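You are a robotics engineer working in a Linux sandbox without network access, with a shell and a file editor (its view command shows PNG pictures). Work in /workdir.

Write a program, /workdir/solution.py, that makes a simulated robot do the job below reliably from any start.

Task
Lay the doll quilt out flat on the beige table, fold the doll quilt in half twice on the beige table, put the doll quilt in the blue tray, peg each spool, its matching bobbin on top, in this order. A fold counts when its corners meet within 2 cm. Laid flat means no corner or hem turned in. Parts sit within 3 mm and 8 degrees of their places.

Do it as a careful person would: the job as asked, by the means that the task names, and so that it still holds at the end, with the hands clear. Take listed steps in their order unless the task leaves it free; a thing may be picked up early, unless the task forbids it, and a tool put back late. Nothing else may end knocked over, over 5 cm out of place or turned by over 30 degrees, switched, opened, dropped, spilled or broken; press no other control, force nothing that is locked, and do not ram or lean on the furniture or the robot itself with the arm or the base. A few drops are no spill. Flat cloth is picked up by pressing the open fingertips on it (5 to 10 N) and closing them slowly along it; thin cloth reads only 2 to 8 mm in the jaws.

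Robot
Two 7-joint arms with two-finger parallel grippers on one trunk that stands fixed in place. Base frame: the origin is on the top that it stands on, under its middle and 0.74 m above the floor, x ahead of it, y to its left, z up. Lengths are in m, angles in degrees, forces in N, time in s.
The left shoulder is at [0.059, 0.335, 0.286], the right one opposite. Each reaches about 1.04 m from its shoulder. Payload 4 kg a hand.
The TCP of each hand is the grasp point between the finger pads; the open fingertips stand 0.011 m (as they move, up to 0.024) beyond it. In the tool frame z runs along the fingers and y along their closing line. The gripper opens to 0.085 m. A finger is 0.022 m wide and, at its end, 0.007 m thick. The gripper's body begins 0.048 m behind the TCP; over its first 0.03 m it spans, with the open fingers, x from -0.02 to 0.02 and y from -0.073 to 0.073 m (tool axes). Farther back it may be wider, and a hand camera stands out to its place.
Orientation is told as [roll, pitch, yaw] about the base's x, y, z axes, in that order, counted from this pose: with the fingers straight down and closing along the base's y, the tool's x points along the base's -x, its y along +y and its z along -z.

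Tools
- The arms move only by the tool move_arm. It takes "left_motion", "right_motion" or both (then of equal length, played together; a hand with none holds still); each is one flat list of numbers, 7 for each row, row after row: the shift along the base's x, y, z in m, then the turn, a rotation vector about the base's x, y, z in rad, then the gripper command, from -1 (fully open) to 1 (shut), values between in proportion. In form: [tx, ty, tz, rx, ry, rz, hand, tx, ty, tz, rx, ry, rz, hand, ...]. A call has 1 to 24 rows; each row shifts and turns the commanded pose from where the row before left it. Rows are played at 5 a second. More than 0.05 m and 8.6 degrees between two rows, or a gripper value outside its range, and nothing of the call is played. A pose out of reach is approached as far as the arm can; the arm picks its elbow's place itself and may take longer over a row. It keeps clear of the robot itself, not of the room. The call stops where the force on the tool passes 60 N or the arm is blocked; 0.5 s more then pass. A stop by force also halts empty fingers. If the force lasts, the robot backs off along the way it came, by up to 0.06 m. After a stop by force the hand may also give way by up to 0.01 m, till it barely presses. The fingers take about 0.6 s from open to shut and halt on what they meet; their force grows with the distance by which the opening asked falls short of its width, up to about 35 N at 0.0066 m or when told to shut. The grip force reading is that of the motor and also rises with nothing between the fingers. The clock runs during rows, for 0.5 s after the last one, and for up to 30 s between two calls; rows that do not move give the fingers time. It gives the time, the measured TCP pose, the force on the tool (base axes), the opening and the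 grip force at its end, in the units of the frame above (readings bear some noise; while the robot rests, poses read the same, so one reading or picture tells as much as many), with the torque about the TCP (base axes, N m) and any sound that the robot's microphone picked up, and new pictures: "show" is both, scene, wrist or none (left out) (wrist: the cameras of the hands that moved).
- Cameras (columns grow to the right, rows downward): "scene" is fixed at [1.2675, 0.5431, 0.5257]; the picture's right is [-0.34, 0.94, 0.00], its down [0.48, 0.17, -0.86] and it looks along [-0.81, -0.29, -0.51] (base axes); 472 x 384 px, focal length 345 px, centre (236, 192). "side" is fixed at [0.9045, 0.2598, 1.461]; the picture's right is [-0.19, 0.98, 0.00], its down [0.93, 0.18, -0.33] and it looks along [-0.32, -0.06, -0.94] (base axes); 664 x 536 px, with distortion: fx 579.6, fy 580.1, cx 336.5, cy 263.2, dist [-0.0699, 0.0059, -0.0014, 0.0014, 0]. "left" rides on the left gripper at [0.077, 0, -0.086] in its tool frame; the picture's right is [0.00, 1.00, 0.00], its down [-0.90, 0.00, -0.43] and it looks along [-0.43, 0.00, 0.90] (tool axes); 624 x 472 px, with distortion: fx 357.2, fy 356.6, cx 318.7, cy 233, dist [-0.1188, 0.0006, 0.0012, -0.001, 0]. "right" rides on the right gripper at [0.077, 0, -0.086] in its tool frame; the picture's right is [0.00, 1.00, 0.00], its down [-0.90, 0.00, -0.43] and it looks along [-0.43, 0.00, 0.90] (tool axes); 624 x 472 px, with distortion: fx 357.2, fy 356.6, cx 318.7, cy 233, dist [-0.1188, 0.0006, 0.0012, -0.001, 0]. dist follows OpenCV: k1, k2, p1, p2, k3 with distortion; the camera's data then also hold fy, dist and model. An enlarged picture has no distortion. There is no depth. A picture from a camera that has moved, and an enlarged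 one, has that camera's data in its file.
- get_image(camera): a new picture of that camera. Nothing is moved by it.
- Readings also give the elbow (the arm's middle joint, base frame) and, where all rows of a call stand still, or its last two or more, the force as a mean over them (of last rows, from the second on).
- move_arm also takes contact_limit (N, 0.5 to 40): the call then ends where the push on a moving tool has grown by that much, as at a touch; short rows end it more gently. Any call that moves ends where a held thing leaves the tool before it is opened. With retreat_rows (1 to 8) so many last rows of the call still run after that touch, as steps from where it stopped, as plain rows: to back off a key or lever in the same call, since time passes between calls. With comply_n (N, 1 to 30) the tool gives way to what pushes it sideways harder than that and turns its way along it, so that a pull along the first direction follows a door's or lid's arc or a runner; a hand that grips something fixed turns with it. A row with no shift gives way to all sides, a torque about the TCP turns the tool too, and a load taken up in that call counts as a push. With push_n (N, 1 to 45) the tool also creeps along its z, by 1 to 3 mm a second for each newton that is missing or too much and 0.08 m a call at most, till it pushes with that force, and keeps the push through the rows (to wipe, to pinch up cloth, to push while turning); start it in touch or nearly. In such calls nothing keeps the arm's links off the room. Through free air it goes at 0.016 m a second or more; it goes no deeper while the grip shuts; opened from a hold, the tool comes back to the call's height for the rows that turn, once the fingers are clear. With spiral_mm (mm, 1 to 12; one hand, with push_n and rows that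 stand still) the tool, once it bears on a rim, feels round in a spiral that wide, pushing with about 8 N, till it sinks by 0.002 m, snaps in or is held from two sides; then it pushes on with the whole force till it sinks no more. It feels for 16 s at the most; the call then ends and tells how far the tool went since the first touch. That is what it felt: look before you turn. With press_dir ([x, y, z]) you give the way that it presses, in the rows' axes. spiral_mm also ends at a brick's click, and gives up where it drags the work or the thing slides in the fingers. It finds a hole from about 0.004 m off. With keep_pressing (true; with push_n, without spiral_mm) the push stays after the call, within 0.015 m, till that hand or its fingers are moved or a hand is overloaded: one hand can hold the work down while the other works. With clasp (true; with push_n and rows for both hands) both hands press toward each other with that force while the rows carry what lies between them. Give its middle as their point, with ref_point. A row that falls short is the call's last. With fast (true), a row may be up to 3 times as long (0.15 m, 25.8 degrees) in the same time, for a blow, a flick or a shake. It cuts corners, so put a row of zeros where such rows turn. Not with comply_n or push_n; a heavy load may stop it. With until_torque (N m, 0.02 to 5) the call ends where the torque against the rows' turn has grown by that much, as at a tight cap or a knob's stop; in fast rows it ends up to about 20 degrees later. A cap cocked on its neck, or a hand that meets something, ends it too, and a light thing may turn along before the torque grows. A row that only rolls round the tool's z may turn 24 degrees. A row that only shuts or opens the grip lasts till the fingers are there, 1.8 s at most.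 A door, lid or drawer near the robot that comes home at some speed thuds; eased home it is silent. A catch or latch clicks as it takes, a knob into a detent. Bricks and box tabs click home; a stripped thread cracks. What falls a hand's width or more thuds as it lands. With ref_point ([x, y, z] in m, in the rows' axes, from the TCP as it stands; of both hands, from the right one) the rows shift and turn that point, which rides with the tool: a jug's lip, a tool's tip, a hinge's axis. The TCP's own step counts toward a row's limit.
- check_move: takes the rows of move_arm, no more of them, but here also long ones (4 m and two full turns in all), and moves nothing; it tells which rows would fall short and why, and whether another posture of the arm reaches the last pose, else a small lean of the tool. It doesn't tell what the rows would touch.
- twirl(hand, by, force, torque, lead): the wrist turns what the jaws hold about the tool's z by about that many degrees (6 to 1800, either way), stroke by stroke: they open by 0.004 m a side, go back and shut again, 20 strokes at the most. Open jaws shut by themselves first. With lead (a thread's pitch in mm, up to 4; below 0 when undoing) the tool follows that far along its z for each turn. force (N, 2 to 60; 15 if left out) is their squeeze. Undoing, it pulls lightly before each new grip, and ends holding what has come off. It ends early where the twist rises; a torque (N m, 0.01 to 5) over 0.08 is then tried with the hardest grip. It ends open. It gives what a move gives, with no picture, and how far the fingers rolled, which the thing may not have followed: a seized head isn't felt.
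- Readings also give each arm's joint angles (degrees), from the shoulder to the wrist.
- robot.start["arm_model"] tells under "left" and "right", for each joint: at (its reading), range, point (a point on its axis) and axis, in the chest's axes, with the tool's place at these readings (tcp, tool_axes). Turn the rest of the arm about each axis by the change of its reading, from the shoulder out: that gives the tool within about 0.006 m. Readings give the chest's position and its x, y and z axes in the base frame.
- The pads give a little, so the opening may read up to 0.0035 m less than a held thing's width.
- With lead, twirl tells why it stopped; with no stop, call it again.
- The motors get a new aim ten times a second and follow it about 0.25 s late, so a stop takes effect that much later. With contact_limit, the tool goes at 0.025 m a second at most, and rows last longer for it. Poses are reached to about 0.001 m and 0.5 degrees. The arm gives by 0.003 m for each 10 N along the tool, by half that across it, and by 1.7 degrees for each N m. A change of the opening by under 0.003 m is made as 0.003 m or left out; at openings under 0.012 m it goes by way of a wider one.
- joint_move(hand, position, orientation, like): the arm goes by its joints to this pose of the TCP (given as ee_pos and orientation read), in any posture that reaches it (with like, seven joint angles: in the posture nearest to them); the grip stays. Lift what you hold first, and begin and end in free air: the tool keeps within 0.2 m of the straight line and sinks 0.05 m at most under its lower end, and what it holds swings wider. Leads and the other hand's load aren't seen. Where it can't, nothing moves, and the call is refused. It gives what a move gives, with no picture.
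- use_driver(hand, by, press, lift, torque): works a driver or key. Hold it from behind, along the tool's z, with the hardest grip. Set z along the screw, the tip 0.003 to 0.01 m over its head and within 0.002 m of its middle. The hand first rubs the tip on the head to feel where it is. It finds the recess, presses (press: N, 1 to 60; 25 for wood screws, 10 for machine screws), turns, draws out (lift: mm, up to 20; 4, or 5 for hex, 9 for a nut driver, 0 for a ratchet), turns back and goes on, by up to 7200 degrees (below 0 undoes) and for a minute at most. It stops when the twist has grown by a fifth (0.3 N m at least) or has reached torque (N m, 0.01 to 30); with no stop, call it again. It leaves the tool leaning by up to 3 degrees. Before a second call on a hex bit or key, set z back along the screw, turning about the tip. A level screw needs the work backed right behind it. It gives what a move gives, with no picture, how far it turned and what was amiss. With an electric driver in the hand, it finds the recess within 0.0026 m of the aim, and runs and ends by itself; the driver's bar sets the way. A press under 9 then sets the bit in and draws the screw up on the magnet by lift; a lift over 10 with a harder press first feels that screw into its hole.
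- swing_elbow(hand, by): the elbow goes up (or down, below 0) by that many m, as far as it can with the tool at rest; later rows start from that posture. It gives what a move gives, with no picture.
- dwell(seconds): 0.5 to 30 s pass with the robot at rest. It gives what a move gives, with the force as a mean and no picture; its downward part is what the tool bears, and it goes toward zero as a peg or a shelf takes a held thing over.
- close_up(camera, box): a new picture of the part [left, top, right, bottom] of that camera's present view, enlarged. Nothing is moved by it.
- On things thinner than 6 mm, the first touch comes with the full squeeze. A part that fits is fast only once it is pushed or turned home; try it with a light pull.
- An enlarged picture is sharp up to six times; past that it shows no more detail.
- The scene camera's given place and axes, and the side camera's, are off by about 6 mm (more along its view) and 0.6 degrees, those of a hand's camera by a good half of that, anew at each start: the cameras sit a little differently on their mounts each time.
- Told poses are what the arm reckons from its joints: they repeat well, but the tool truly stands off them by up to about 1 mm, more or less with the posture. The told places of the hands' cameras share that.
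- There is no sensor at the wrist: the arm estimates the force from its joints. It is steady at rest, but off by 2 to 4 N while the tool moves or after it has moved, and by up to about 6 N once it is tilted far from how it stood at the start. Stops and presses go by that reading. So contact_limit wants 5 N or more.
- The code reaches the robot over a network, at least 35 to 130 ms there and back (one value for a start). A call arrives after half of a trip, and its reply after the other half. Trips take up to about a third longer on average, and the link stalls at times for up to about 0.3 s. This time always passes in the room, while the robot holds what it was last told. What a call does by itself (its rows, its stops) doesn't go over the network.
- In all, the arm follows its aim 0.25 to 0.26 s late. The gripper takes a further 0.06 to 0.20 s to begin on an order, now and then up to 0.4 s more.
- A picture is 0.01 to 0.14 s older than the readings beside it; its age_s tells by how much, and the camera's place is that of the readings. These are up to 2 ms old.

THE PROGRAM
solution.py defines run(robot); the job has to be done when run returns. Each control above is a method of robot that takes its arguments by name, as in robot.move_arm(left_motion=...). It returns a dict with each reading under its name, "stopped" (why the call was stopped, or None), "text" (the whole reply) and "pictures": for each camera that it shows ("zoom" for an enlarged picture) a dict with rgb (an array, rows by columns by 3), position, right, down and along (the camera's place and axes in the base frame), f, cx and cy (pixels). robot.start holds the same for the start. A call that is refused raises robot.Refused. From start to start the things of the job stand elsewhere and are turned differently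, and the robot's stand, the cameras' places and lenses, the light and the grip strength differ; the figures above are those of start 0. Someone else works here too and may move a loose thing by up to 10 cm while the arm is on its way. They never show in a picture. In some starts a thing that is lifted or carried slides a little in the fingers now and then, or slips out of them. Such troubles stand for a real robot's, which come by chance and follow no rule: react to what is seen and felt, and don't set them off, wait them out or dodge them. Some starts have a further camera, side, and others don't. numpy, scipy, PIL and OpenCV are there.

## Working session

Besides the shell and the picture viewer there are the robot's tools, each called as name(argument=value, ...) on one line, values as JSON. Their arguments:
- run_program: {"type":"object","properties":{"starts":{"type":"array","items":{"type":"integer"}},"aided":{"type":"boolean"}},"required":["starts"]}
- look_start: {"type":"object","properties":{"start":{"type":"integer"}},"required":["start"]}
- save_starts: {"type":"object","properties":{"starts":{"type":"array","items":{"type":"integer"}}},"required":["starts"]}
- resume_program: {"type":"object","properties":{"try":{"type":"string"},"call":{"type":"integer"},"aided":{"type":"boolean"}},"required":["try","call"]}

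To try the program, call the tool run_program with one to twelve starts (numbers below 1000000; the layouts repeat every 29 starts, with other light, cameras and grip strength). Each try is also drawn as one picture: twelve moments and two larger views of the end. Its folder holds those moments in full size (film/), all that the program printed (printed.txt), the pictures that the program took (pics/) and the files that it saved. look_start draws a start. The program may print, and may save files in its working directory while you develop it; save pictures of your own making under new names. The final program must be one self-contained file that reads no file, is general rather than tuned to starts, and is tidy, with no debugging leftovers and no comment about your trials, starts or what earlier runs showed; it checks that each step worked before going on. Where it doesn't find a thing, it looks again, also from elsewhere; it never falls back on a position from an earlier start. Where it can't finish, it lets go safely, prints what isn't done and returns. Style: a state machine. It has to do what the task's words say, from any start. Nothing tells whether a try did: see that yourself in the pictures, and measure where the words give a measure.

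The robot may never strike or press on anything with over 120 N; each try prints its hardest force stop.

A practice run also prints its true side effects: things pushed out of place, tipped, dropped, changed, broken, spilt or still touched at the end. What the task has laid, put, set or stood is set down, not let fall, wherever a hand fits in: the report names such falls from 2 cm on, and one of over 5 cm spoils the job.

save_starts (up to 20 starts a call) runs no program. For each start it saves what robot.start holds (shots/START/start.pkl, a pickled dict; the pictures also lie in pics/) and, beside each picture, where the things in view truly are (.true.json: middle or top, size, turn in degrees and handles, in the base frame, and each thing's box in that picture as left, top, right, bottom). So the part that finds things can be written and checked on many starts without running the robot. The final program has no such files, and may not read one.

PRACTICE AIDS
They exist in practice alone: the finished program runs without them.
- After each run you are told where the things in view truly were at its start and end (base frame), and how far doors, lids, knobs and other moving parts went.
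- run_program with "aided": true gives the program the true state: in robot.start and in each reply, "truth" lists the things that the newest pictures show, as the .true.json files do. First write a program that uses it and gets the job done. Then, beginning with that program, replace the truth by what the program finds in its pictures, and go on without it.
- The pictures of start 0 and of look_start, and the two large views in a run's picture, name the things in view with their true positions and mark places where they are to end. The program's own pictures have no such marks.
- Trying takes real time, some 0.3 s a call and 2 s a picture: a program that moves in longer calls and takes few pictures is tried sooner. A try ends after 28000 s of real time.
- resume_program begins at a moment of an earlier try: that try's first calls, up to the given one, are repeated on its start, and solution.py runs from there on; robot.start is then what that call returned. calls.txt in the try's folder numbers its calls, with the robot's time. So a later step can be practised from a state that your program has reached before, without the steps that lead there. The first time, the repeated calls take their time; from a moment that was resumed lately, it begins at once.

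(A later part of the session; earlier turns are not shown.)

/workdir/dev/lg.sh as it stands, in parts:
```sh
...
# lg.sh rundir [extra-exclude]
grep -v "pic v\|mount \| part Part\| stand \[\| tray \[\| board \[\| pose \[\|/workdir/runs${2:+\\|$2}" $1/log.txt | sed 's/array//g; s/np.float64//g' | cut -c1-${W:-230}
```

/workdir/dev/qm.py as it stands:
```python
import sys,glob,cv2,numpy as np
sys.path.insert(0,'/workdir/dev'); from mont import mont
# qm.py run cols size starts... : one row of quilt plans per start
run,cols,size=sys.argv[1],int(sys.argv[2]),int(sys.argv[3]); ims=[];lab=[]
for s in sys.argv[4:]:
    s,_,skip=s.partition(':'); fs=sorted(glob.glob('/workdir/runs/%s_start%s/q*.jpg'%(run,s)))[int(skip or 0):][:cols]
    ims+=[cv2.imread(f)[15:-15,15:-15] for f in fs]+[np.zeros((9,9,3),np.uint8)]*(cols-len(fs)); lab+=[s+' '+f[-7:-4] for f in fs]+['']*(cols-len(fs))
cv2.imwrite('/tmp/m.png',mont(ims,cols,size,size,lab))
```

```bash
cd /workdir && for s in 54 56 58 59 60 62 63 66 69; do echo "--- $s"; sed -n '/== FOLD_TWICE/,$p' runs/082_start$s/log.txt | grep -E "quilt area|TAKE|TURN|shut|swung|open |out |slid|STOW tow|inside" | sed 's/gaps .0.08[0-9]*, //; s/ open 0\.[0-9]* top/ top/; s/flat False//; s/np.float64//g' | cut -c1-200 | grep -vE "^ *[0-9.]+ +(slid|open)" ; done
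```

```text
--- 54
 266.5 quilt area 0.489  box [0.1682 0.3355] 45.0 hem 0.67 Q [(400, -438, 1), (401, -104, 1), (403, -102, 4), (400, -434, 2)] top 0.010 pair 4 all 337
 276.0    touch 0.0851] R [320.0, -361.0] 13 Q [(400, -438, 1), (401, -104, 1), (403, -102, 4), (400, -434, 2)] top 0.010 pair 4 all 337
 282.0 TAKE lean 0 toward -0.9 lane 0.32 corners [[405.0, -162.0], [243.0, -159.0], [237.0, -494.0], [401.0, -497.0]] Q [(400, -498, -6), (404, -164, 1), (407, -163, 5), (400, -495, 0)] top 0.009 pair
 287.3    under 0.0848] R [339.0, -465.0] 9 Q [(400, -498, -6), (404, -164, 1), (407, -163, 5), (400, -495, 0)] top 0.009 pair 7 all 335
 293.7    shut 0.0019] R [339.0, -491.0] 30 Q [(400, -493, 18), (404, -164, 1), (407, -163, 5), (397, -491, 18)] top 0.025 pair 5 all 331
 293.7 TURN goal [ 0.3435 -0.1805]
 298.9    swung 0.0019] R [344.0, -163.0] 35 Q [(403, -163, 21), (404, -164, 1), (407, -163, 5), (400, -162, 14)] top 0.031 pair 8 all 20
 302.0    out 0.0259] R [344.0, -132.0] 114 Q [(406, -163, 6), (406, -164, 1), (408, -162, 2), (403, -161, 6)] top 0.014 pair 3 all 6
 307.6 quilt area 0.245  box [0.1699 0.169 ] 44.1 hem 0.53 Q [(406, -163, 6), (406, -164, 1), (408, -162, 2), (403, -161, 6)] top 0.014 pair 3 all 6
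 315.4    touch 0.0851] R [323.0, -250.0] 14 Q [(406, -163, 6), (406, -164, 1), (408, -162, 2), (403, -161, 5)] top 0.014 pair 3 all 6
 322.0 TAKE lean 0 toward -0.8 lane 0.319 corners [[406.0, -333.0], [243.0, -329.0], [240.0, -496.0], [404.0, -498.0]] Q [(405, -334, 6), (404, -335, 1), (407, -333, 2), (402, -333, 5)] top 0.011 pair
 326.6    under 0.0851] R [334.0, -466.0] 10 Q [(405, -334, 6), (404, -335, 1), (407, -333, 2), (402, -333, 5)] top 0.011 pair 3 all 5
 332.2    shut 0.0038] R [333.0, -491.0] 29 Q [(405, -334, 6), (404, -335, 1), (407, -333, 2), (402, -333, 5)] top 0.028 pair 3 all 5
 335.0    swung 0.0035] R [335.0, -348.0] 246 Q [(409, -348, 81), (396, -365, 74), (402, -361, 72), (402, -346, 72)] top 0.241 pair 12 all 22
 335.0 STOW toward 173 tray [ 0.064 -0.239]
 338.4    swung 0.0035] R [-68.0, -211.0] 236 Q [(-84, -141, 73), (-78, -156, 63), (-77, -148, 63), (-93, -146, 64)] top 0.232 pair 14 all 19
 341.9    swung 0.0035] R [144.0, -237.0] 57 Q [(18, -137, 8), (13, -150, 5), (10, -143, 5), (9, -144, 9)] top 0.052 pair 11 all 14
 344.8    out 0.0256] R [172.0, -241.0] 132 Q [(18, -137, 8), (13, -150, 5), (11, -142, 5), (9, -144, 9)] top 0.045 pair 11 all 14
 352.9 quilt area 0.248  box [0.1746 0.1735] 34.9 hem 0.56 Q [(18, -137, 8), (13, -150, 5), (11, -142, 5), (9, -144, 9)] top 0.045 pair 11 all 14
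 352.9 inside -0.016 True
 352.9 END real 979 calls 192 Q [(18, -137, 8), (13, -150, 5), (11, -142, 5), (9, -144, 9)] top 0.045 pair 11 all 14
--- 56
 467.4 quilt area 0.495  box [0.1666 0.3391] 44.1 hem 0.67 Q [(431, -436, 3), (427, -433, 2), (429, -99, 1), (432, -100, 4)] top 0.013 pair 5 all 337
 475.2    touch 0.0853] R [349.0, -361.0] 11 Q [(431, -436, 3), (427, -433, 2), (429, -99, 1), (432, -100, 4)] top 0.013 pair 5 all 337
 480.4 TAKE lean 3 toward -0.4 lane 0.349 corners [[434.0, -160.0], [269.0, -158.0], [267.0, -494.0], [431.0, -496.0]] Q [(431, -491, -10), (427, -486, -9), (429, -157, 1), (433, -158, 4)] top 0.013 p
 485.9    under 0.0853] R [368.0, -467.0] 10 Q [(431, -491, -10), (427, -486, -9), (429, -157, 1), (433, -158, 4)] top 0.013 pair 6 all 334
 491.5    shut 0.0021] R [369.0, -493.0] 29 Q [(429, -492, 21), (425, -487, 18), (429, -157, 1), (433, -158, 4)] top 0.026 pair 7 all 336
 491.5 TURN goal [ 0.3726 -0.176 ]
 496.8    swung 0.0021] R [373.0, -158.0] 35 Q [(432, -159, 23), (428, -165, 21), (429, -156, 1), (431, -157, 5)] top 0.029 pair 7 all 22
 499.9    out 0.026] R [373.0, -127.0] 114 Q [(432, -153, 2), (430, -163, 4), (429, -156, 1), (431, -157, 1)] top 0.016 pair 7 all 10
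 507.9 quilt area 0.249  box [0.1693 0.1696] 44.7 hem 0.52 Q [(432, -153, 2), (430, -163, 4), (429, -156, 1), (431, -157, 1)] top 0.016 pair 7 all 10
 515.9    touch 0.0853] R [349.0, -246.0] 12 Q [(432, -153, 2), (430, -163, 4), (429, -156, 1), (432, -156, 1)] top 0.016 pair 7 all 10
 522.4 TAKE lean 3 toward 0.1 lane 0.347 corners [[432.0, -327.0], [268.0, -328.0], [269.0, -495.0], [432.0, -496.0]] Q [(433, -327, 2), (430, -335, 4), (429, -330, 1), (431, -330, 1)] top 0.014 pair 
 526.8    under 0.0853] R [363.0, -466.0] 9 Q [(433, -327, 2), (430, -335, 4), (429, -330, 1), (431, -330, 1)] top 0.014 pair 7 all 9
 532.3    shut 0.0036] R [361.0, -491.0] 29 Q [(433, -327, 2), (430, -335, 4), (429, -330, 1), (431, -330, 1)] top 0.032 pair 7 all 9
 535.3    swung 0.0036] R [362.0, -348.0] 247 Q [(418, -340, 66), (414, -339, 74), (425, -370, 73), (419, -349, 66)] top 0.241 pair 23 all 32
 535.3 STOW toward 169 tray [ 0.085 -0.285]
 538.6    swung 0.0036] R [-44.0, -248.0] 237 Q [(-78, -177, 66), (-86, -187, 72), (-47, -183, 63), (-69, -180, 63)] top 0.230 pair 22 all 39
 542.2    swung 0.0036] R [165.0, -288.0] 56 Q [(31, -192, 6), (33, -202, 7), (35, -191, 5), (28, -195, 5)] top 0.050 pair 9 all 11
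 545.1    out 0.0256] R [192.0, -293.0] 131 Q [(31, -192, 6), (33, -202, 7), (35, -191, 5), (28, -195, 5)] top 0.018 pair 9 all 11
 553.0 quilt area 0.265  box [0.1749 0.1735] 34.1 hem 0.53 Q [(31, -192, 6), (33, -202, 7), (35, -191, 5), (28, -195, 5)] top 0.018 pair 9 all 11
 553.0 inside -0.023 True
 553.0 END real 1682 calls 309 Q [(31, -192, 6), (33, -202, 7), (35, -191, 5), (28, -195, 5)] top 0.018 pair 9 all 11
--- 58
 469.9 quilt area 0.490  box [0.1681 0.3362] 44.3 hem 0.68 Q [(403, -105, 1), (397, -439, 1), (400, -438, 5), (405, -103, 6)] top 0.013 pair 6 all 337
 477.8    touch 0.0851] R [324.0, -363.0] 13 Q [(403, -105, 1), (397, -439, 1), (400, -438, 5), (405, -103, 6)] top 0.014 pair 6 all 337
 483.3 TAKE lean 0 toward -0.8 lane 0.324 corners [[410.0, -164.0], [245.0, -161.0], [241.0, -494.0], [404.0, -496.0]] Q [(404, -163, 1), (394, -487, -16), (400, -495, -7), (407, -161, 6)] top 0.011 p
 488.9    under 0.0851] R [344.0, -466.0] 10 Q [(404, -163, 1), (394, -487, -16), (400, -495, -7), (407, -161, 6)] top 0.011 pair 13 all 334
 494.5    shut 0.0019] R [342.0, -491.0] 29 Q [(404, -163, 1), (387, -495, 8), (397, -491, 21), (407, -161, 6)] top 0.026 pair 16 all 334
 494.5 TURN goal [ 0.3483 -0.1804]
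 499.7    swung 0.0019] R [349.0, -163.0] 36 Q [(404, -163, 1), (400, -176, 35), (404, -167, 24), (407, -161, 6)] top 0.035 pair 15 all 37
 503.0    out 0.0259] R [349.0, -132.0] 115 Q [(404, -163, 1), (399, -167, 15), (404, -163, 5), (407, -160, 2)] top 0.015 pair 12 all 17
 507.6 quilt area 0.245  box [0.1712 0.1666] 44.2 hem 0.52 Q [(404, -163, 1), (399, -167, 15), (404, -163, 5), (407, -160, 2)] top 0.015 pair 12 all 17
 515.9    touch 0.0851] R [326.0, -249.0] 14 Q [(404, -163, 1), (399, -167, 15), (404, -163, 5), (407, -160, 2)] top 0.015 pair 12 all 17
 522.9 TAKE lean 0 toward -0.6 lane 0.326 corners [[408.0, -332.0], [243.0, -329.0], [241.0, -494.0], [406.0, -496.0]] Q [(403, -332, 1), (398, -339, 15), (403, -334, 5), (406, -331, 2)] top 0.015 pai
 527.7    under 0.0851] R [336.0, -466.0] 10 Q [(403, -332, 1), (398, -339, 15), (403, -334, 5), (406, -331, 2)] top 0.015 pair 12 all 17
 533.3    shut 0.0083] R [335.0, -491.0] 29 Q [(403, -332, 1), (398, -339, 15), (403, -334, 4), (406, -331, 2)] top 0.036 pair 13 all 17
 536.9    swung 0.0045] R [337.0, -347.0] 245 Q [(395, -380, 76), (385, -344, 76), (394, -354, 70), (397, -364, 70)] top 0.242 pair 17 all 37
 536.9 STOW toward 170 tray [ 0.066 -0.302]
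 541.1    swung 0.0038] R [-62.0, -266.0] 237 Q [(-33, -217, 72), (-84, -207, 76), (-59, -204, 69), (-53, -207, 65)] top 0.234 pair 27 all 52
 544.7    swung 0.0038] R [145.0, -304.0] 57 Q [(26, -200, 5), (22, -217, 19), (22, -203, 9), (19, -203, 5)] top 0.053 pair 17 all 22
 547.9    out 0.0262] R [174.0, -308.0] 131 Q [(26, -200, 5), (21, -216, 19), (22, -203, 9), (19, -203, 5)] top 0.029 pair 17 all 22
 556.7 quilt area 0.260  box [0.1721 0.1749] 30.1 hem 0.54 Q [(26, -200, 5), (21, -216, 19), (22, -203, 9), (19, -203, 5)] top 0.029 pair 17 all 22
 556.7 inside -0.014 True
 556.7 END real 1622 calls 285 Q [(26, -200, 5), (21, -216, 19), (22, -203, 9), (19, -203, 5)] top 0.029 pair 17 all 22
--- 59
 162.0 quilt area 0.493  box [0.1681 0.337 ] 44.6 hem 0.68 Q [(382, -437, 1), (378, -431, 1), (379, -98, 1), (381, -103, 4)] top 0.010 pair 7 all 339
 170.8    touch 0.0851] R [299.0, -362.0] 12 Q [(383, -438, 1), (378, -431, 1), (379, -98, 1), (381, -103, 4)] top 0.010 pair 8 all 340
 176.8 TAKE lean 0 toward -0.6 lane 0.3 corners [[384.0, -160.0], [220.0, -159.0], [217.0, -494.0], [381.0, -496.0]] Q [(384, -490, -11), (379, -485, -10), (383, -156, 1), (385, -161, 4)] top 0.010 pa
 182.4    under 0.0851] R [320.0, -465.0] 10 Q [(384, -490, -11), (379, -485, -10), (383, -156, 1), (385, -161, 4)] top 0.010 pair 7 all 335
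 187.9    shut 0.0019] R [320.0, -491.0] 30 Q [(381, -493, 16), (376, -488, 11), (383, -156, 1), (385, -161, 4)] top 0.024 pair 9 all 338
 187.9 TURN goal [ 0.3225 -0.1771]
 193.1    swung 0.0019] R [323.0, -159.0] 36 Q [(385, -160, 21), (380, -169, 25), (383, -155, 1), (385, -157, 5)] top 0.028 pair 11 all 28
 196.2    out 0.0262] R [323.0, -129.0] 114 Q [(384, -155, 5), (380, -164, 7), (383, -156, 1), (385, -157, 4)] top 0.015 pair 10 all 11
 200.5 quilt area 0.244  box [0.1718 0.1662] 45.0 hem 0.52 Q [(384, -155, 5), (380, -164, 7), (383, -156, 1), (385, -157, 4)] top 0.015 pair 10 all 11
 208.8    touch 0.0851] R [304.0, -246.0] 13 Q [(384, -155, 5), (380, -164, 7), (383, -156, 1), (385, -157, 4)] top 0.015 pair 10 all 11
 215.3 TAKE lean 0 toward 0.4 lane 0.3 corners [[383.0, -333.0], [221.0, -334.0], [222.0, -498.0], [385.0, -498.0]] Q [(385, -331, 5), (381, -340, 7), (383, -331, 1), (384, -333, 4)] top 0.012 pair 10
 220.1    under 0.0851] R [315.0, -465.0] 10 Q [(385, -331, 5), (381, -340, 7), (383, -331, 1), (384, -333, 4)] top 0.012 pair 10 all 11
 225.6    shut 0.0045] R [315.0, -492.0] 29 Q [(385, -331, 5), (381, -340, 7), (383, -331, 1), (385, -332, 4)] top 0.031 pair 10 all 11
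 228.5    swung 0.0038] R [314.0, -347.0] 248 Q [(378, -323, 74), (372, -315, 82), (386, -355, 76), (380, -335, 75)] top 0.243 pair 21 all 42
 228.5 STOW toward 169 tray [ 0.023 -0.293]
 232.1    swung 0.0038] R [-105.0, -256.0] 236 Q [(-141, -190, 67), (-145, -185, 80), (-108, -185, 65), (-127, -189, 65)] top 0.232 pair 19 all 40
 235.6    swung 0.0038] R [103.0, -296.0] 56 Q [(-22, -190, 8), (-17, -201, 10), (-23, -195, 5), (-25, -194, 7)] top 0.051 pair 9 all 12
 238.5    out 0.0262] R [130.0, -302.0] 132 Q [(-22, -190, 8), (-18, -200, 10), (-23, -195, 5), (-25, -194, 7)] top 0.018 pair 9 all 11
 246.6 quilt area 0.262  box [0.1726 0.1746] 32.1 hem 0.53 Q [(-22, -190, 8), (-18, -200, 10), (-23, -195, 5), (-25, -194, 7)] top 0.018 pair 9 all 11
 246.6 inside -0.013 True
 246.6 END real 696 calls 129 Q [(-22, -190, 8), (-18, -200, 10), (-23, -195, 5), (-25, -194, 7)] top 0.018 pair 9 all 11
--- 60
 332.9 quilt area 0.491  box [0.1684 0.3408] 43.3 hem 0.68 Q [(407, -96, 1), (411, -432, 1), (409, -435, 2), (412, -105, 2)] top 0.017 pair 10 all 339
 341.4    touch 0.0852] R [331.0, -361.0] 13 Q [(407, -96, 1), (412, -433, 1), (409, -435, 2), (412, -105, 2)] top 0.017 pair 10 all 339
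 347.2 TAKE lean 0 toward -1.8 lane 0.331 corners [[419.0, -160.0], [256.0, -159.0], [244.0, -493.0], [409.0, -498.0]] Q [(412, -156, 1), (409, -491, -7), (407, -492, -8), (416, -165, 2)] top 0.016 pa
 353.2    under 0.0852] R [348.0, -467.0] 9 Q [(412, -156, 1), (409, -491, -7), (407, -492, -8), (416, -165, 2)] top 0.016 pair 11 all 337
 359.0    shut 0.0019] R [348.0, -491.0] 29 Q [(412, -156, 1), (406, -491, 13), (405, -490, 19), (416, -165, 2)] top 0.025 pair 11 all 335
 359.0 TURN goal [ 0.3564 -0.1764]
 364.2    swung 0.0019] R [357.0, -159.0] 36 Q [(412, -156, 1), (416, -167, 20), (414, -163, 23), (412, -159, 3)] top 0.031 pair 5 all 23
 367.5    out 0.026] R [359.0, -128.0] 114 Q [(412, -156, 1), (418, -165, 6), (414, -158, 4), (412, -159, 3)] top 0.016 pair 8 all 12
 375.6 quilt area 0.251  box [0.1718 0.1702] 44.6 hem 0.51 Q [(412, -156, 1), (418, -165, 6), (414, -158, 4), (412, -159, 3)] top 0.016 pair 8 all 12
 384.7    touch 0.0852] R [336.0, -247.0] 13 Q [(412, -156, 1), (418, -165, 6), (415, -158, 4), (412, -159, 3)] top 0.015 pair 8 all 12
 392.3 TAKE lean 0 toward -0.5 lane 0.333 corners [[418.0, -328.0], [253.0, -328.0], [252.0, -495.0], [416.0, -497.0]] Q [(412, -330, 1), (418, -339, 6), (415, -332, 4), (412, -333, 3)] top 0.012 pair
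 397.3    under 0.0852] R [346.0, -466.0] 10 Q [(412, -330, 1), (418, -339, 6), (415, -332, 4), (412, -333, 3)] top 0.012 pair 8 all 12
 402.9    shut 0.0036] R [346.0, -491.0] 30 Q [(412, -330, 1), (417, -339, 6), (415, -333, 4), (413, -334, 3)] top 0.035 pair 7 all 12
 405.8    swung 0.0036] R [347.0, -348.0] 247 Q [(407, -356, 72), (401, -333, 76), (403, -339, 74), (404, -349, 71)] top 0.242 pair 9 all 25
 405.8 STOW toward 156 tray [ 0.052 -0.28 ]
 409.4    swung 0.0036] R [-65.0, -215.0] 235 Q [(-25, -174, 62), (-43, -159, 72), (-39, -163, 66), (-37, -170, 61)] top 0.230 pair 12 all 25
 413.0    swung 0.0036] R [128.0, -301.0] 56 Q [(28, -174, 5), (33, -177, 8), (31, -175, 7), (25, -177, 6)] top 0.052 pair 5 all 8
 416.0    out 0.0256] R [155.0, -311.0] 131 Q [(28, -174, 5), (33, -177, 7), (30, -175, 6), (25, -177, 5)] top 0.033 pair 5 all 8
 424.1 quilt area 0.257  box [0.1735 0.1705] 17.7 hem 0.54 Q [(28, -174, 5), (33, -177, 7), (30, -175, 6), (25, -177, 5)] top 0.033 pair 5 all 8
 424.1 inside -0.017 True
 424.1 END real 1214 calls 215 Q [(28, -174, 5), (33, -177, 7), (30, -175, 6), (25, -177, 5)] top 0.033 pair 5 all 8
--- 62
 266.8 quilt area 0.493  box [0.1678 0.3401] 45.4 hem 0.67 Q [(375, -436, 1), (373, -103, 1), (380, -95, 1), (382, -431, 2)] top 0.014 pair 10 all 341
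 274.8    touch 0.0851] R [299.0, -359.0] 13 Q [(375, -436, 1), (373, -103, 1), (380, -95, 1), (382, -431, 2)] top 0.014 pair 10 all 341
 281.1 TAKE lean 0 toward -0.2 lane 0.3 corners [[383.0, -158.0], [222.0, -157.0], [220.0, -494.0], [382.0, -496.0]] Q [(378, -493, -9), (375, -163, 1), (381, -156, 1), (383, -491, 1)] top 0.014 pair 
 286.4    under 0.0851] R [322.0, -466.0] 9 Q [(378, -493, -9), (375, -163, 1), (381, -156, 1), (383, -491, 1)] top 0.014 pair 11 all 337
 292.7    shut 0.0019] R [321.0, -491.0] 30 Q [(375, -491, 19), (375, -163, 1), (381, -156, 1), (382, -486, 21)] top 0.023 pair 9 all 336
 292.7 TURN goal [ 0.3213 -0.175 ]
 297.9    swung 0.0019] R [322.0, -158.0] 35 Q [(376, -164, 31), (375, -163, 1), (380, -155, 1), (381, -162, 21)] top 0.031 pair 11 all 32
 301.1    out 0.0259] R [321.0, -127.0] 114 Q [(378, -157, 7), (375, -163, 1), (380, -154, 1), (383, -158, 2)] top 0.021 pair 9 all 10
 305.1 quilt area 0.247  box [0.1753 0.1679] 45.8 hem 0.53 Q [(378, -157, 7), (375, -163, 1), (380, -154, 1), (383, -158, 2)] top 0.021 pair 9 all 10
 313.2    touch 0.0851] R [300.0, -247.0] 14 Q [(378, -157, 7), (375, -162, 1), (380, -154, 1), (383, -158, 2)] top 0.021 pair 8 all 9
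 319.9 TAKE lean 0 toward -0.0 lane 0.3 corners [[386.0, -328.0], [224.0, -330.0], [222.0, -497.0], [388.0, -493.0]] Q [(382, -331, 7), (379, -335, 1), (385, -328, 1), (387, -332, 2)] top 0.020 pair 8
 324.5    under 0.0851] R [316.0, -466.0] 10 Q [(382, -331, 7), (379, -335, 1), (385, -328, 1), (387, -332, 2)] top 0.020 pair 8 all 9
 330.1    shut 0.0029] R [317.0, -492.0] 30 Q [(383, -334, 7), (380, -337, 1), (385, -330, 1), (387, -334, 2)] top 0.026 pair 8 all 9
 332.9    swung 0.0029] R [317.0, -348.0] 245 Q [(384, -350, 77), (368, -375, 75), (380, -361, 68), (381, -354, 70)] top 0.240 pair 20 all 30
 332.9 STOW toward 178 tray [ 0.046 -0.271]
 336.4    swung 0.0029] R [-87.0, -254.0] 236 Q [(-93, -200, 73), (-71, -234, 64), (-80, -221, 59), (-90, -207, 63)] top 0.232 pair 16 all 41
 340.1    swung 0.0029] R [125.0, -263.0] 57 Q [(-6, -174, 9), (-11, -194, 5), (-16, -180, 5), (-12, -176, 5)] top 0.052 pair 14 all 21
 343.0    out 0.0259] R [153.0, -263.0] 131 Q [(-6, -175, 8), (-11, -194, 5), (-16, -180, 5), (-12, -176, 5)] top 0.024 pair 14 all 20
 350.9 quilt area 0.258  box [0.1777 0.1698] 37.0 hem 0.53 Q [(-6, -175, 8), (-11, -194, 5), (-16, -180, 5), (-12, -176, 5)] top 0.024 pair 14 all 20
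 350.9 inside -0.016 True
 350.9 END real 884 calls 183 Q [(-6, -175, 8), (-11, -194, 5), (-16, -180, 5), (-12, -176, 5)] top 0.024 pair 14 all 20
--- 63
 211.0 quilt area 0.488  box [0.1683 0.3395] 43.7 hem 0.68 Q [(404, -439, 1), (402, -433, 1), (402, -96, 1), (407, -104, 3)] top 0.015 pair 9 all 343
 220.0    touch 0.0851] R [325.0, -361.0] 12 Q [(404, -439, 1), (402, -433, 1), (402, -96, 1), (407, -104, 3)] top 0.015 pair 9 all 343
 226.2 TAKE lean 0 toward -1.5 lane 0.325 corners [[413.0, -161.0], [250.0, -159.0], [241.0, -492.0], [405.0, -498.0]] Q [(404, -491, -13), (401, -482, -14), (406, -154, 1), (412, -162, 3)] top 0.014 
 231.8    under 0.0851] R [344.0, -466.0] 8 Q [(404, -491, -13), (401, -482, -14), (406, -154, 1), (412, -162, 3)] top 0.014 pair 10 all 337
 238.1    shut 0.002] R [343.0, -492.0] 29 Q [(400, -495, 17), (397, -490, 7), (406, -154, 1), (412, -161, 3)] top 0.024 pair 12 all 341
 238.1 TURN goal [ 0.3498 -0.1777]
 243.3    swung 0.002] R [351.0, -160.0] 36 Q [(409, -163, 28), (407, -172, 27), (406, -153, 2), (409, -158, 4)] top 0.030 pair 9 all 31
 246.5    out 0.0259] R [350.0, -129.0] 114 Q [(409, -154, 4), (407, -166, 11), (406, -153, 2), (409, -156, 2)] top 0.015 pair 14 all 16
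 254.6 quilt area 0.246  box [0.1699 0.1672] 44.9 hem 0.52 Q [(409, -154, 4), (407, -166, 11), (406, -153, 2), (409, -156, 2)] top 0.015 pair 14 all 16
 262.6    touch 0.0851] R [329.0, -245.0] 14 Q [(409, -154, 4), (407, -165, 11), (406, -153, 2), (409, -156, 2)] top 0.015 pair 13 all 16
 269.4 TAKE lean 0 toward -0.2 lane 0.321 corners [[412.0, -330.0], [248.0, -331.0], [248.0, -495.0], [411.0, -495.0]] Q [(411, -329, 5), (409, -340, 11), (407, -327, 2), (411, -330, 2)] top 0.013 pai
 274.1    under 0.0851] R [342.0, -466.0] 10 Q [(411, -329, 5), (409, -340, 11), (407, -327, 2), (411, -330, 2)] top 0.013 pair 13 all 16
 279.7    shut 0.0036] R [342.0, -491.0] 30 Q [(411, -329, 5), (409, -340, 11), (407, -327, 2), (411, -330, 2)] top 0.035 pair 13 all 16
 282.5    swung 0.0036] R [342.0, -348.0] 246 Q [(397, -326, 69), (393, -325, 79), (404, -351, 71), (400, -342, 69)] top 0.241 pair 11 all 29
 282.5 STOW toward 180 tray [ 0.08  -0.299]
 286.1    swung 0.0036] R [-53.0, -287.0] 236 Q [(-91, -221, 66), (-93, -226, 78), (-72, -221, 63), (-77, -223, 63)] top 0.232 pair 13 all 26
 289.8    swung 0.0036] R [159.0, -287.0] 57 Q [(12, -214, 9), (21, -219, 15), (15, -211, 6), (11, -216, 6)] top 0.052 pair 12 all 14
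 292.7    out 0.0265] R [186.0, -287.0] 131 Q [(12, -214, 10), (21, -218, 15), (15, -211, 7), (11, -216, 7)] top 0.018 pair 11 all 13
 302.8 quilt area 0.265  box [0.1743 0.1737] 44.3 hem 0.53 Q [(12, -214, 10), (21, -218, 15), (15, -211, 7), (11, -216, 7)] top 0.018 pair 11 all 13
 302.8 inside -0.018 True
 302.8 END real 854 calls 157 Q [(12, -214, 10), (21, -218, 15), (15, -211, 7), (11, -216, 7)] top 0.018 pair 11 all 13
--- 66
 263.8 quilt area 0.490  box [0.1679 0.3358] 45.3 hem 0.67 Q [(380, -435, 2), (379, -105, 1), (388, -103, 1), (390, -434, 2)] top 0.012 pair 11 all 332
 271.9    touch 0.0851] R [308.0, -361.0] 13 Q [(380, -435, 2), (379, -105, 1), (388, -103, 1), (390, -434, 2)] top 0.012 pair 11 all 332
 277.4 TAKE lean 0 toward -0.9 lane 0.309 corners [[396.0, -160.0], [233.0, -159.0], [227.0, -493.0], [391.0, -497.0]] Q [(380, -494, -3), (387, -163, 1), (395, -163, 1), (392, -494, -2)] top 0.011 pa
 282.7    under 0.0851] R [330.0, -467.0] 10 Q [(380, -494, -3), (387, -163, 1), (395, -163, 1), (392, -494, -2)] top 0.011 pair 12 all 331
 288.3    shut 0.0019] R [330.0, -492.0] 29 Q [(380, -490, 15), (387, -163, 1), (395, -163, 1), (389, -491, 17)] top 0.022 pair 9 all 328
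 288.3 TURN goal [ 0.3343 -0.1761]
 293.5    swung 0.0019] R [335.0, -159.0] 36 Q [(385, -165, 23), (387, -163, 1), (395, -163, 1), (395, -163, 19)] top 0.030 pair 11 all 24
 296.7    out 0.0259] R [335.0, -127.0] 114 Q [(387, -163, 5), (387, -163, 1), (395, -163, 1), (395, -161, 3)] top 0.014 pair 4 all 9
 300.9 quilt area 0.248  box [0.172  0.1685] 43.7 hem 0.52 Q [(387, -163, 5), (387, -163, 1), (395, -163, 1), (395, -161, 3)] top 0.014 pair 4 all 9
 309.9    touch 0.0851] R [313.0, -248.0] 13 Q [(387, -163, 5), (387, -163, 1), (395, -163, 1), (395, -161, 3)] top 0.013 pair 4 all 9
 316.6 TAKE lean 0 toward -1.2 lane 0.308 corners [[395.0, -332.0], [230.0, -328.0], [227.0, -495.0], [392.0, -498.0]] Q [(385, -335, 5), (385, -335, 1), (392, -334, 1), (392, -333, 3)] top 0.012 pair
 321.3    under 0.0848] R [321.0, -466.0] 9 Q [(385, -335, 5), (385, -335, 1), (392, -334, 1), (392, -333, 3)] top 0.012 pair 4 all 9
 327.0    shut 0.0032] R [321.0, -491.0] 29 Q [(385, -336, 5), (385, -335, 1), (392, -334, 1), (393, -334, 3)] top 0.026 pair 4 all 9
 330.6    swung 0.0032] R [324.0, -348.0] 246 Q [(389, -345, 79), (380, -371, 74), (392, -365, 75), (392, -346, 71)] top 0.241 pair 14 all 29
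 330.6 STOW toward 176 tray [ 0.059 -0.263]
 334.1    swung 0.0032] R [-73.0, -241.0] 236 Q [(-79, -190, 71), (-53, -202, 64), (-57, -195, 64), (-76, -187, 61)] top 0.231 pair 11 all 30
 337.7    swung 0.0032] R [139.0, -256.0] 56 Q [(12, -166, 8), (7, -175, 5), (6, -165, 5), (6, -163, 5)] top 0.052 pair 11 all 13
 340.7    out 0.0264] R [166.0, -259.0] 131 Q [(12, -166, 8), (7, -175, 5), (6, -165, 5), (5, -163, 5)] top 0.023 pair 10 all 12
 348.8 quilt area 0.260  box [0.1773 0.1727] 31.8 hem 0.52 Q [(12, -166, 8), (7, -175, 5), (6, -165, 5), (5, -163, 5)] top 0.023 pair 10 all 12
 348.8 inside -0.01 True
 348.8 END real 928 calls 186 Q [(12, -166, 8), (7, -175, 5), (6, -165, 5), (5, -163, 5)] top 0.023 pair 10 all 12
--- 69
 182.6 quilt area 0.489  box [0.1684 0.3384] 45.1 hem 0.68 Q [(433, -437, 3), (426, -431, 1), (431, -97, 1), (431, -105, 7)] top 0.011 pair 10 all 340
 190.9    touch 0.0853] R [351.0, -359.0] 12 Q [(433, -437, 2), (426, -431, 1), (431, -97, 1), (431, -105, 7)] top 0.010 pair 10 all 340
 196.6 TAKE lean 3 toward -0.9 lane 0.352 corners [[436.0, -162.0], [274.0, -160.0], [268.0, -494.0], [431.0, -499.0]] Q [(433, -496, -7), (425, -490, -6), (436, -158, 1), (436, -167, 7)] top 0.009 pa
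 202.0    under 0.0853] R [369.0, -467.0] 9 Q [(433, -496, -7), (425, -490, -6), (436, -158, 1), (436, -167, 7)] top 0.009 pair 11 all 339
 207.6    shut 0.0021] R [369.0, -492.0] 29 Q [(431, -494, 20), (424, -489, 15), (436, -158, 1), (436, -167, 7)] top 0.025 pair 11 all 336
 207.6 TURN goal [ 0.3742 -0.1799]
 212.8    swung 0.0021] R [375.0, -162.0] 36 Q [(434, -157, 13), (426, -167, 13), (436, -157, 1), (434, -161, 8)] top 0.029 pair 13 all 18
 216.1    out 0.026] R [375.0, -131.0] 114 Q [(436, -156, 2), (429, -165, 4), (436, -158, 1), (434, -160, 2)] top 0.016 pair 11 all 12
 224.2 quilt area 0.243  box [0.169  0.1673] 44.9 hem 0.52 Q [(436, -156, 2), (429, -165, 4), (436, -158, 1), (434, -160, 2)] top 0.016 pair 11 all 12
 232.4    touch 0.0853] R [353.0, -247.0] 13 Q [(436, -156, 2), (429, -165, 4), (436, -158, 1), (434, -160, 2)] top 0.016 pair 11 all 12
 239.3 TAKE lean 3 toward 0.0 lane 0.353 corners [[435.0, -331.0], [273.0, -330.0], [272.0, -495.0], [435.0, -495.0]] Q [(436, -329, 2), (430, -338, 4), (438, -330, 1), (436, -332, 2)] top 0.013 pair 
 244.0    under 0.0853] R [366.0, -466.0] 9 Q [(436, -329, 2), (430, -338, 4), (438, -330, 1), (436, -332, 2)] top 0.013 pair 11 all 11
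 249.6    shut 0.004] R [365.0, -491.0] 30 Q [(436, -329, 2), (430, -339, 4), (438, -330, 1), (436, -334, 2)] top 0.035 pair 12 all 13
 252.6    swung 0.004] R [366.0, -348.0] 247 Q [(429, -346, 68), (421, -347, 78), (429, -372, 72), (428, -356, 72)] top 0.242 pair 16 all 27
 252.6 STOW toward 201 tray [ 0.076 -0.261]
 256.4    swung 0.0036] R [-52.0, -298.0] 235 Q [(-106, -252, 61), (-104, -261, 73), (-95, -247, 61), (-104, -252, 63)] top 0.230 pair 15 all 20
 260.1    swung 0.0036] R [145.0, -221.0] 57 Q [(-17, -202, 6), (-6, -209, 8), (-15, -199, 5), (-15, -204, 5)] top 0.052 pair 13 all 14
 263.1    out 0.0256] R [172.0, -212.0] 132 Q [(-16, -202, 6), (-6, -209, 8), (-14, -198, 5), (-14, -204, 5)] top 0.027 pair 13 all 14
 271.7 quilt area 0.261  box [0.1749 0.1739] 62.2 hem 0.54 Q [(-16, -202, 6), (-6, -209, 8), (-14, -198, 5), (-14, -204, 5)] top 0.027 pair 13 all 14
 271.7 inside -0.014 True
 271.7 END real 728 calls 141 Q [(-16, -202, 6), (-6, -209, 8), (-14, -198, 5), (-14, -204, 5)] top 0.027 pair 13 all 14
```

```bash
cd /workdir && python3 dev/qm.py 082 8 240 53 55 56 && cat src/d_quilt.py
```

```text
# ---------------------------------------------------------------------------- the quilt's shape

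QUILT_SIDE, QUILT_TOP = 0.335, 0.003
OUTLINE_STEP = 0.002
CORNER_GAP, CURL = 0.011, 0.011
BINDING_WIDTH = 0.007
PATCH_HUE_GAP = 6.0


@dataclass
class Edge:
    """A nearly straight stretch of the outline, running counterclockwise, and the share of it that is hem."""
    points: np.ndarray
    hem: float

    @property
    def length(self):
        return norm(self.points[-1] - self.points[0])

    @property
    def inward(self):
        return across(unit(self.points[-1] - self.points[0]))

    @property
    def depths(self):
        """How far inside the straight line between its ends each of its points lies."""
        return (self.points - self.points[0]) @ self.inward

    def spots(self, first, last):
        """Its points so far from its first end and so far from its last."""
        walked = (self.points - self.points[0]) @ -across(self.inward)
        return [self.points[abs(walked - distance).argmin()] for distance in (first, self.length - last)]


class Quilt:
    """The quilt as seen from above: its outline, which parts of that are hem, and its long edges."""

    def __init__(self, plan, mask, binding):
        self.plan, self.mask, self.binding = plan, mask, binding
        self.area = mask.sum() * plan.step**2
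        self.share = self.area / QUILT_SIDE**2
        self.centre = plan.points[mask][:, :2].mean(0)
        contours, _ = cv2.findContours(mask.astype(np.uint8), cv2.RETR_EXTERNAL, cv2.CHAIN_APPROX_NONE)
        rim = ndimage.gaussian_filter1d(plan.xy(max(contours, key=len)[::-1, 0]), 1.5, axis=0, mode="wrap")
        walked = np.r_[0, np.cumsum(np.linalg.norm(np.diff(rim, axis=0), axis=1))]
        self.outline = np.stack([np.interp(np.arange(0, walked[-1], OUTLINE_STEP), walked, c) for c in rim.T], 1)
        ahead, behind = (self.direction(*span) for span in ((0, 8), (-8, 0)))
        self.turn = np.degrees(np.angle(ahead / behind))
        inward = self.direction(-3, 3) * 1j
        self.inward = np.c_[inward.real, inward.imag]
        self.hidden = self.outline[~self.probe(plan.seen, -0.007)]
        bound = np.sum([self.probe(binding, depth) for depth in np.arange(0.001, 0.0075, 0.001)], 0) > 1
        self.is_hem = ndimage.median_filter(bound & self.probe(plan.seen, -0.007), 7, mode="wrap")
        self.edges = self.straight_edges()
        self.hem_depth = morph(binding, cv2.MORPH_OPEN, 1) * ndimage.distance_transform_edt(mask) * plan.step

    def direction(self, start, end):
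        """The outline's direction between two offsets from each of its points, as complex numbers."""
        chord = (np.roll(self.outline, -end, 0) - np.roll(self.outline, -start, 0)) @ [1, 1j] + 1e-9
        return chord / abs(chord)

    def probe(self, mask, depth):
        return sample(mask.astype(np.float32), self.plan.pixel(self.outline + depth * self.inward)) > 0.5

    def inward_at(self, index):
        """The direction from a point of the outline toward the bulk of the cloth near it."""
        near = self.plan.points[self.mask][:, :2] - self.outline[index]
        return unit(near[np.linalg.norm(near, axis=1) < 0.045].mean(0))

    def covers(self, xy):
        return sample(self.mask.astype(np.float32), self.plan.pixel(xy)) > 0.5

    def straight_edges(self):
        """The long edges that run between the bends of its convex hull."""
        count = len(self.outline)
        hull = cv2.approxPolyDP(cv2.convexHull(self.outline.astype(np.float32)), 0.006, True)[:, 0]
        bends = np.sort(cKDTree(self.outline).query(hull)[1])
        runs = [np.arange(first, first + (last - first) % count + 1) % count
                for step in (1, 2, 3) for first, last in zip(bends, np.roll(bends, -step))]
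        edges = [Edge(self.outline[run], self.is_hem[run].mean()) for run in runs]
        return [edge for edge in edges if edge.length > 0.23 - 0.05 * edge.hem and edge.depths.min() > -0.018]

    def sticks_out(self, edge):
        """Whether the edge lies alone near one of its ends, another layer's hem showing a little way inside."""
        depths = np.arange(0.013, 0.1, 0.001)
        for spot in edge.spots(0.045, 0.045):
            hems = depths[sample(self.hem_depth.astype(np.float32), self.plan.pixel(spot + depths[:, None] * edge.inward)) > 0.012]
            if len(hems) and hems[-1] > 0.022:
                return True
        return False

    def hem_inside(self, depth):
        """The length of hem that shows so far inside the outline, or farther."""
        return (self.hem_depth > depth).sum() * self.plan.step**2 / BINDING_WIDTH

    @property
    def sides_in(self):
        """Whether one of the hems that run across the table is turned in or pleated."""
        return self.box.size[0] < QUILT_SIDE - 0.013 or self.is_hem[abs(self.inward @ U) > 0.8].mean() < 0.88

    @property
    def box(self):
        """The least rectangle round it, its first axis the one nearer to the table's length."""
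        middle, size, angle = cv2.minAreaRect(self.outline.astype(np.float32) * 1000)
        turns = int(np.round((TABLE_YAW - angle) / 90))
        return Rect(np.array(middle) / 1000, angle + 90 * turns, tuple(np.roll(size, turns) / 1000))

    @property
    def corners(self):
        """Where its sides, drawn on straight, meet near each corner of its box; counterclockwise."""
        box, corners = self.box, []
        for signs in np.array([[1, 1], [-1, 1], [-1, -1], [1, -1]]):
            inset = np.array(box.size) / 2 - signs * ((self.outline - box.centre) @ box.axes.T)
            sides = [inset[(inset[:, k] < 0.03) & (abs(inset[:, 1 - k] - 0.06) < 0.022), k] for k in (0, 1)]
            inset = [np.median(side) if len(side) else 0.03 for side in sides]
            corners.append(box.centre + signs * (np.array(box.size) / 2 - inset) @ box.axes)
        return np.array(corners)

    @property
    def corner_gaps(self):
        """By how much the cloth falls short of each corner."""
        return np.where(self.covers(self.corners), 0.0, cKDTree(self.outline).query(self.corners)[0])

    def lies_out(self, slack):
        """Whether all four hems show, with their corners, and are at most so much short of their full length."""
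        sides = np.linalg.norm(self.corners - np.roll(self.corners, 1, 0), axis=1)
        return bool(sides.min() > QUILT_SIDE - slack and self.share > 1 - 3.5 * slack and self.is_hem.mean() > 0.98 - 3.5 * slack
                    and self.corner_gaps.max() < CORNER_GAP)

    @property
    def flat(self):
        return self.lies_out(0.013)

    def folded(self, times, slack=0.0):
        """Whether it is a full rectangle of the size that so many even folds leave."""
        long, short = sorted(self.box.size, reverse=True)
        half = QUILT_SIDE / 2
        longest, shortest = (QUILT_SIDE + 0.014, half + 0.009) if times == 1 else (half + 0.018, half + 0.009)
        slack += PAR.get('slack', 0.0)  #DBG
        return bool(longest - 0.03 - slack < long < longest + slack and half - 0.014 - slack < short < shortest + slack
                    and self.area > (0.88 - 4 * slack) * long * short and self.hem_inside(0.016 + slack) < 0.055)

    def drift(self, view, xy, slid=(0.0, 0.0), most=0.013):
        """How far the cloth round xy lies from where this plan has it once it is slid so far, by a closer view.

        None if the view doesn't show the same cloth there.
        """
        close = view.plan(xy + slid, 0.05, QUILT_TOP, 0.001)
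        before = sample(self.plan.rgb, self.plan.pixel(View.grid(xy, 0.051 + most, QUILT_TOP, 0.001)))
        before, now = (cv2.GaussianBlur(chroma(rgb), (0, 0), 1.5) for rgb in (before, close.rgb))
        seen = morph(close.seen, cv2.MORPH_ERODE, 3)
        misfit = cv2.matchTemplate(before, now, cv2.TM_SQDIFF, mask=seen.astype(np.uint8)) / max(seen.sum(), 1)
        misfit = cv2.resize(misfit, None, fx=5, fy=5, interpolation=cv2.INTER_CUBIC)
        least, _, pixel, _ = cv2.minMaxLoc(misfit)
        drift = ((misfit.shape[0] - 1) / 2 - np.array(pixel)) * 0.0002
        log('drift', drift.round(4), round(least / now[seen].var(0).sum(), 2))  #DBG
        return drift if least < 0.45 * now[seen].var(0).sum() and abs(drift).max() < most else None

    def still_at(self, view, xy):
        """Whether a closer view has cloth and bare table round xy about where this plan has."""
        close = view.plan(xy, 0.05, QUILT_TOP, 0.002)
        return (cloth_like(close.rgb) == self.covers(close.points))[close.seen].mean() > 0.6


def cloth_like(rgb):
    return np.linalg.norm(chroma(rgb) - chroma(TABLE_RGB), axis=-1) > 0.03


def binding_like(rgb):
    hue, saturation, _ = hsv(rgb)
    return (abs(wrap(hue + 13)) < 9.5) & (saturation > 0.38)


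def corner_gap(view, corner, hems):
    """By how much the cloth falls short of a corner in a close view; hems are the directions of its two sides."""
    plan = view.plan(corner, 0.11, QUILT_TOP, 0.001)
    binding = morph(binding_like(cv2.GaussianBlur(plan.rgb, (0, 0), 1.0)) & plan.seen, cv2.MORPH_OPEN, 1)
    places = (plan.points[binding][:, :2] - corner) @ np.transpose(hems)
    sides = [places[(places[:, k] < 0.03) & (abs(places[:, 1 - k] - 0.065) < 0.02), k] for k in (0, 1)]
    if min(map(len, sides)) < 40:
        raise Mishap("a corner of the quilt doesn't show")
    return np.sort((places - [np.percentile(side, 10) for side in sides]).sum(1))[3] / np.sqrt(2)


def find_quilt(views, near, scene):
    """The quilt in a plan pieced together from these views, or None."""
    points = View.grid(near, 0.4, QUILT_TOP, 0.001)
    plan = Plan(points, np.zeros(points.shape, np.float32), np.zeros(points.shape[:2], bool), 0.001)
    other = np.zeros_like(plan.seen)
    for view in views:
        new = view.sees(points) & ~plan.seen
        rgb = view.colours(points)
        plan.rgb[new] = rgb[new]
        plan.seen |= new
        other[new] = scene.shows_things(view, points[new], cv2.GaussianBlur(rgb, (0, 0), 1.5)[new])
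    rgb = cv2.GaussianBlur(plan.rgb, (0, 0), 1.0)
    usable = morph(plan.seen, cv2.MORPH_ERODE, 2) & on_table(points, 0.004) & ~other
    binding = binding_like(rgb) & usable
    cloth = ndimage.binary_fill_holes(morph(cloth_like(rgb) & usable, cv2.MORPH_CLOSE, 2))
    labels, count = ndimage.label(morph(cloth, cv2.MORPH_OPEN, 2))
    votes = np.bincount(labels[binding], minlength=count + 2)[1:]
    if votes.max() < 150:
        return None
    return Quilt(plan, morph(labels == 1 + votes.argmax(), cv2.MORPH_ERODE, 2), binding)
```

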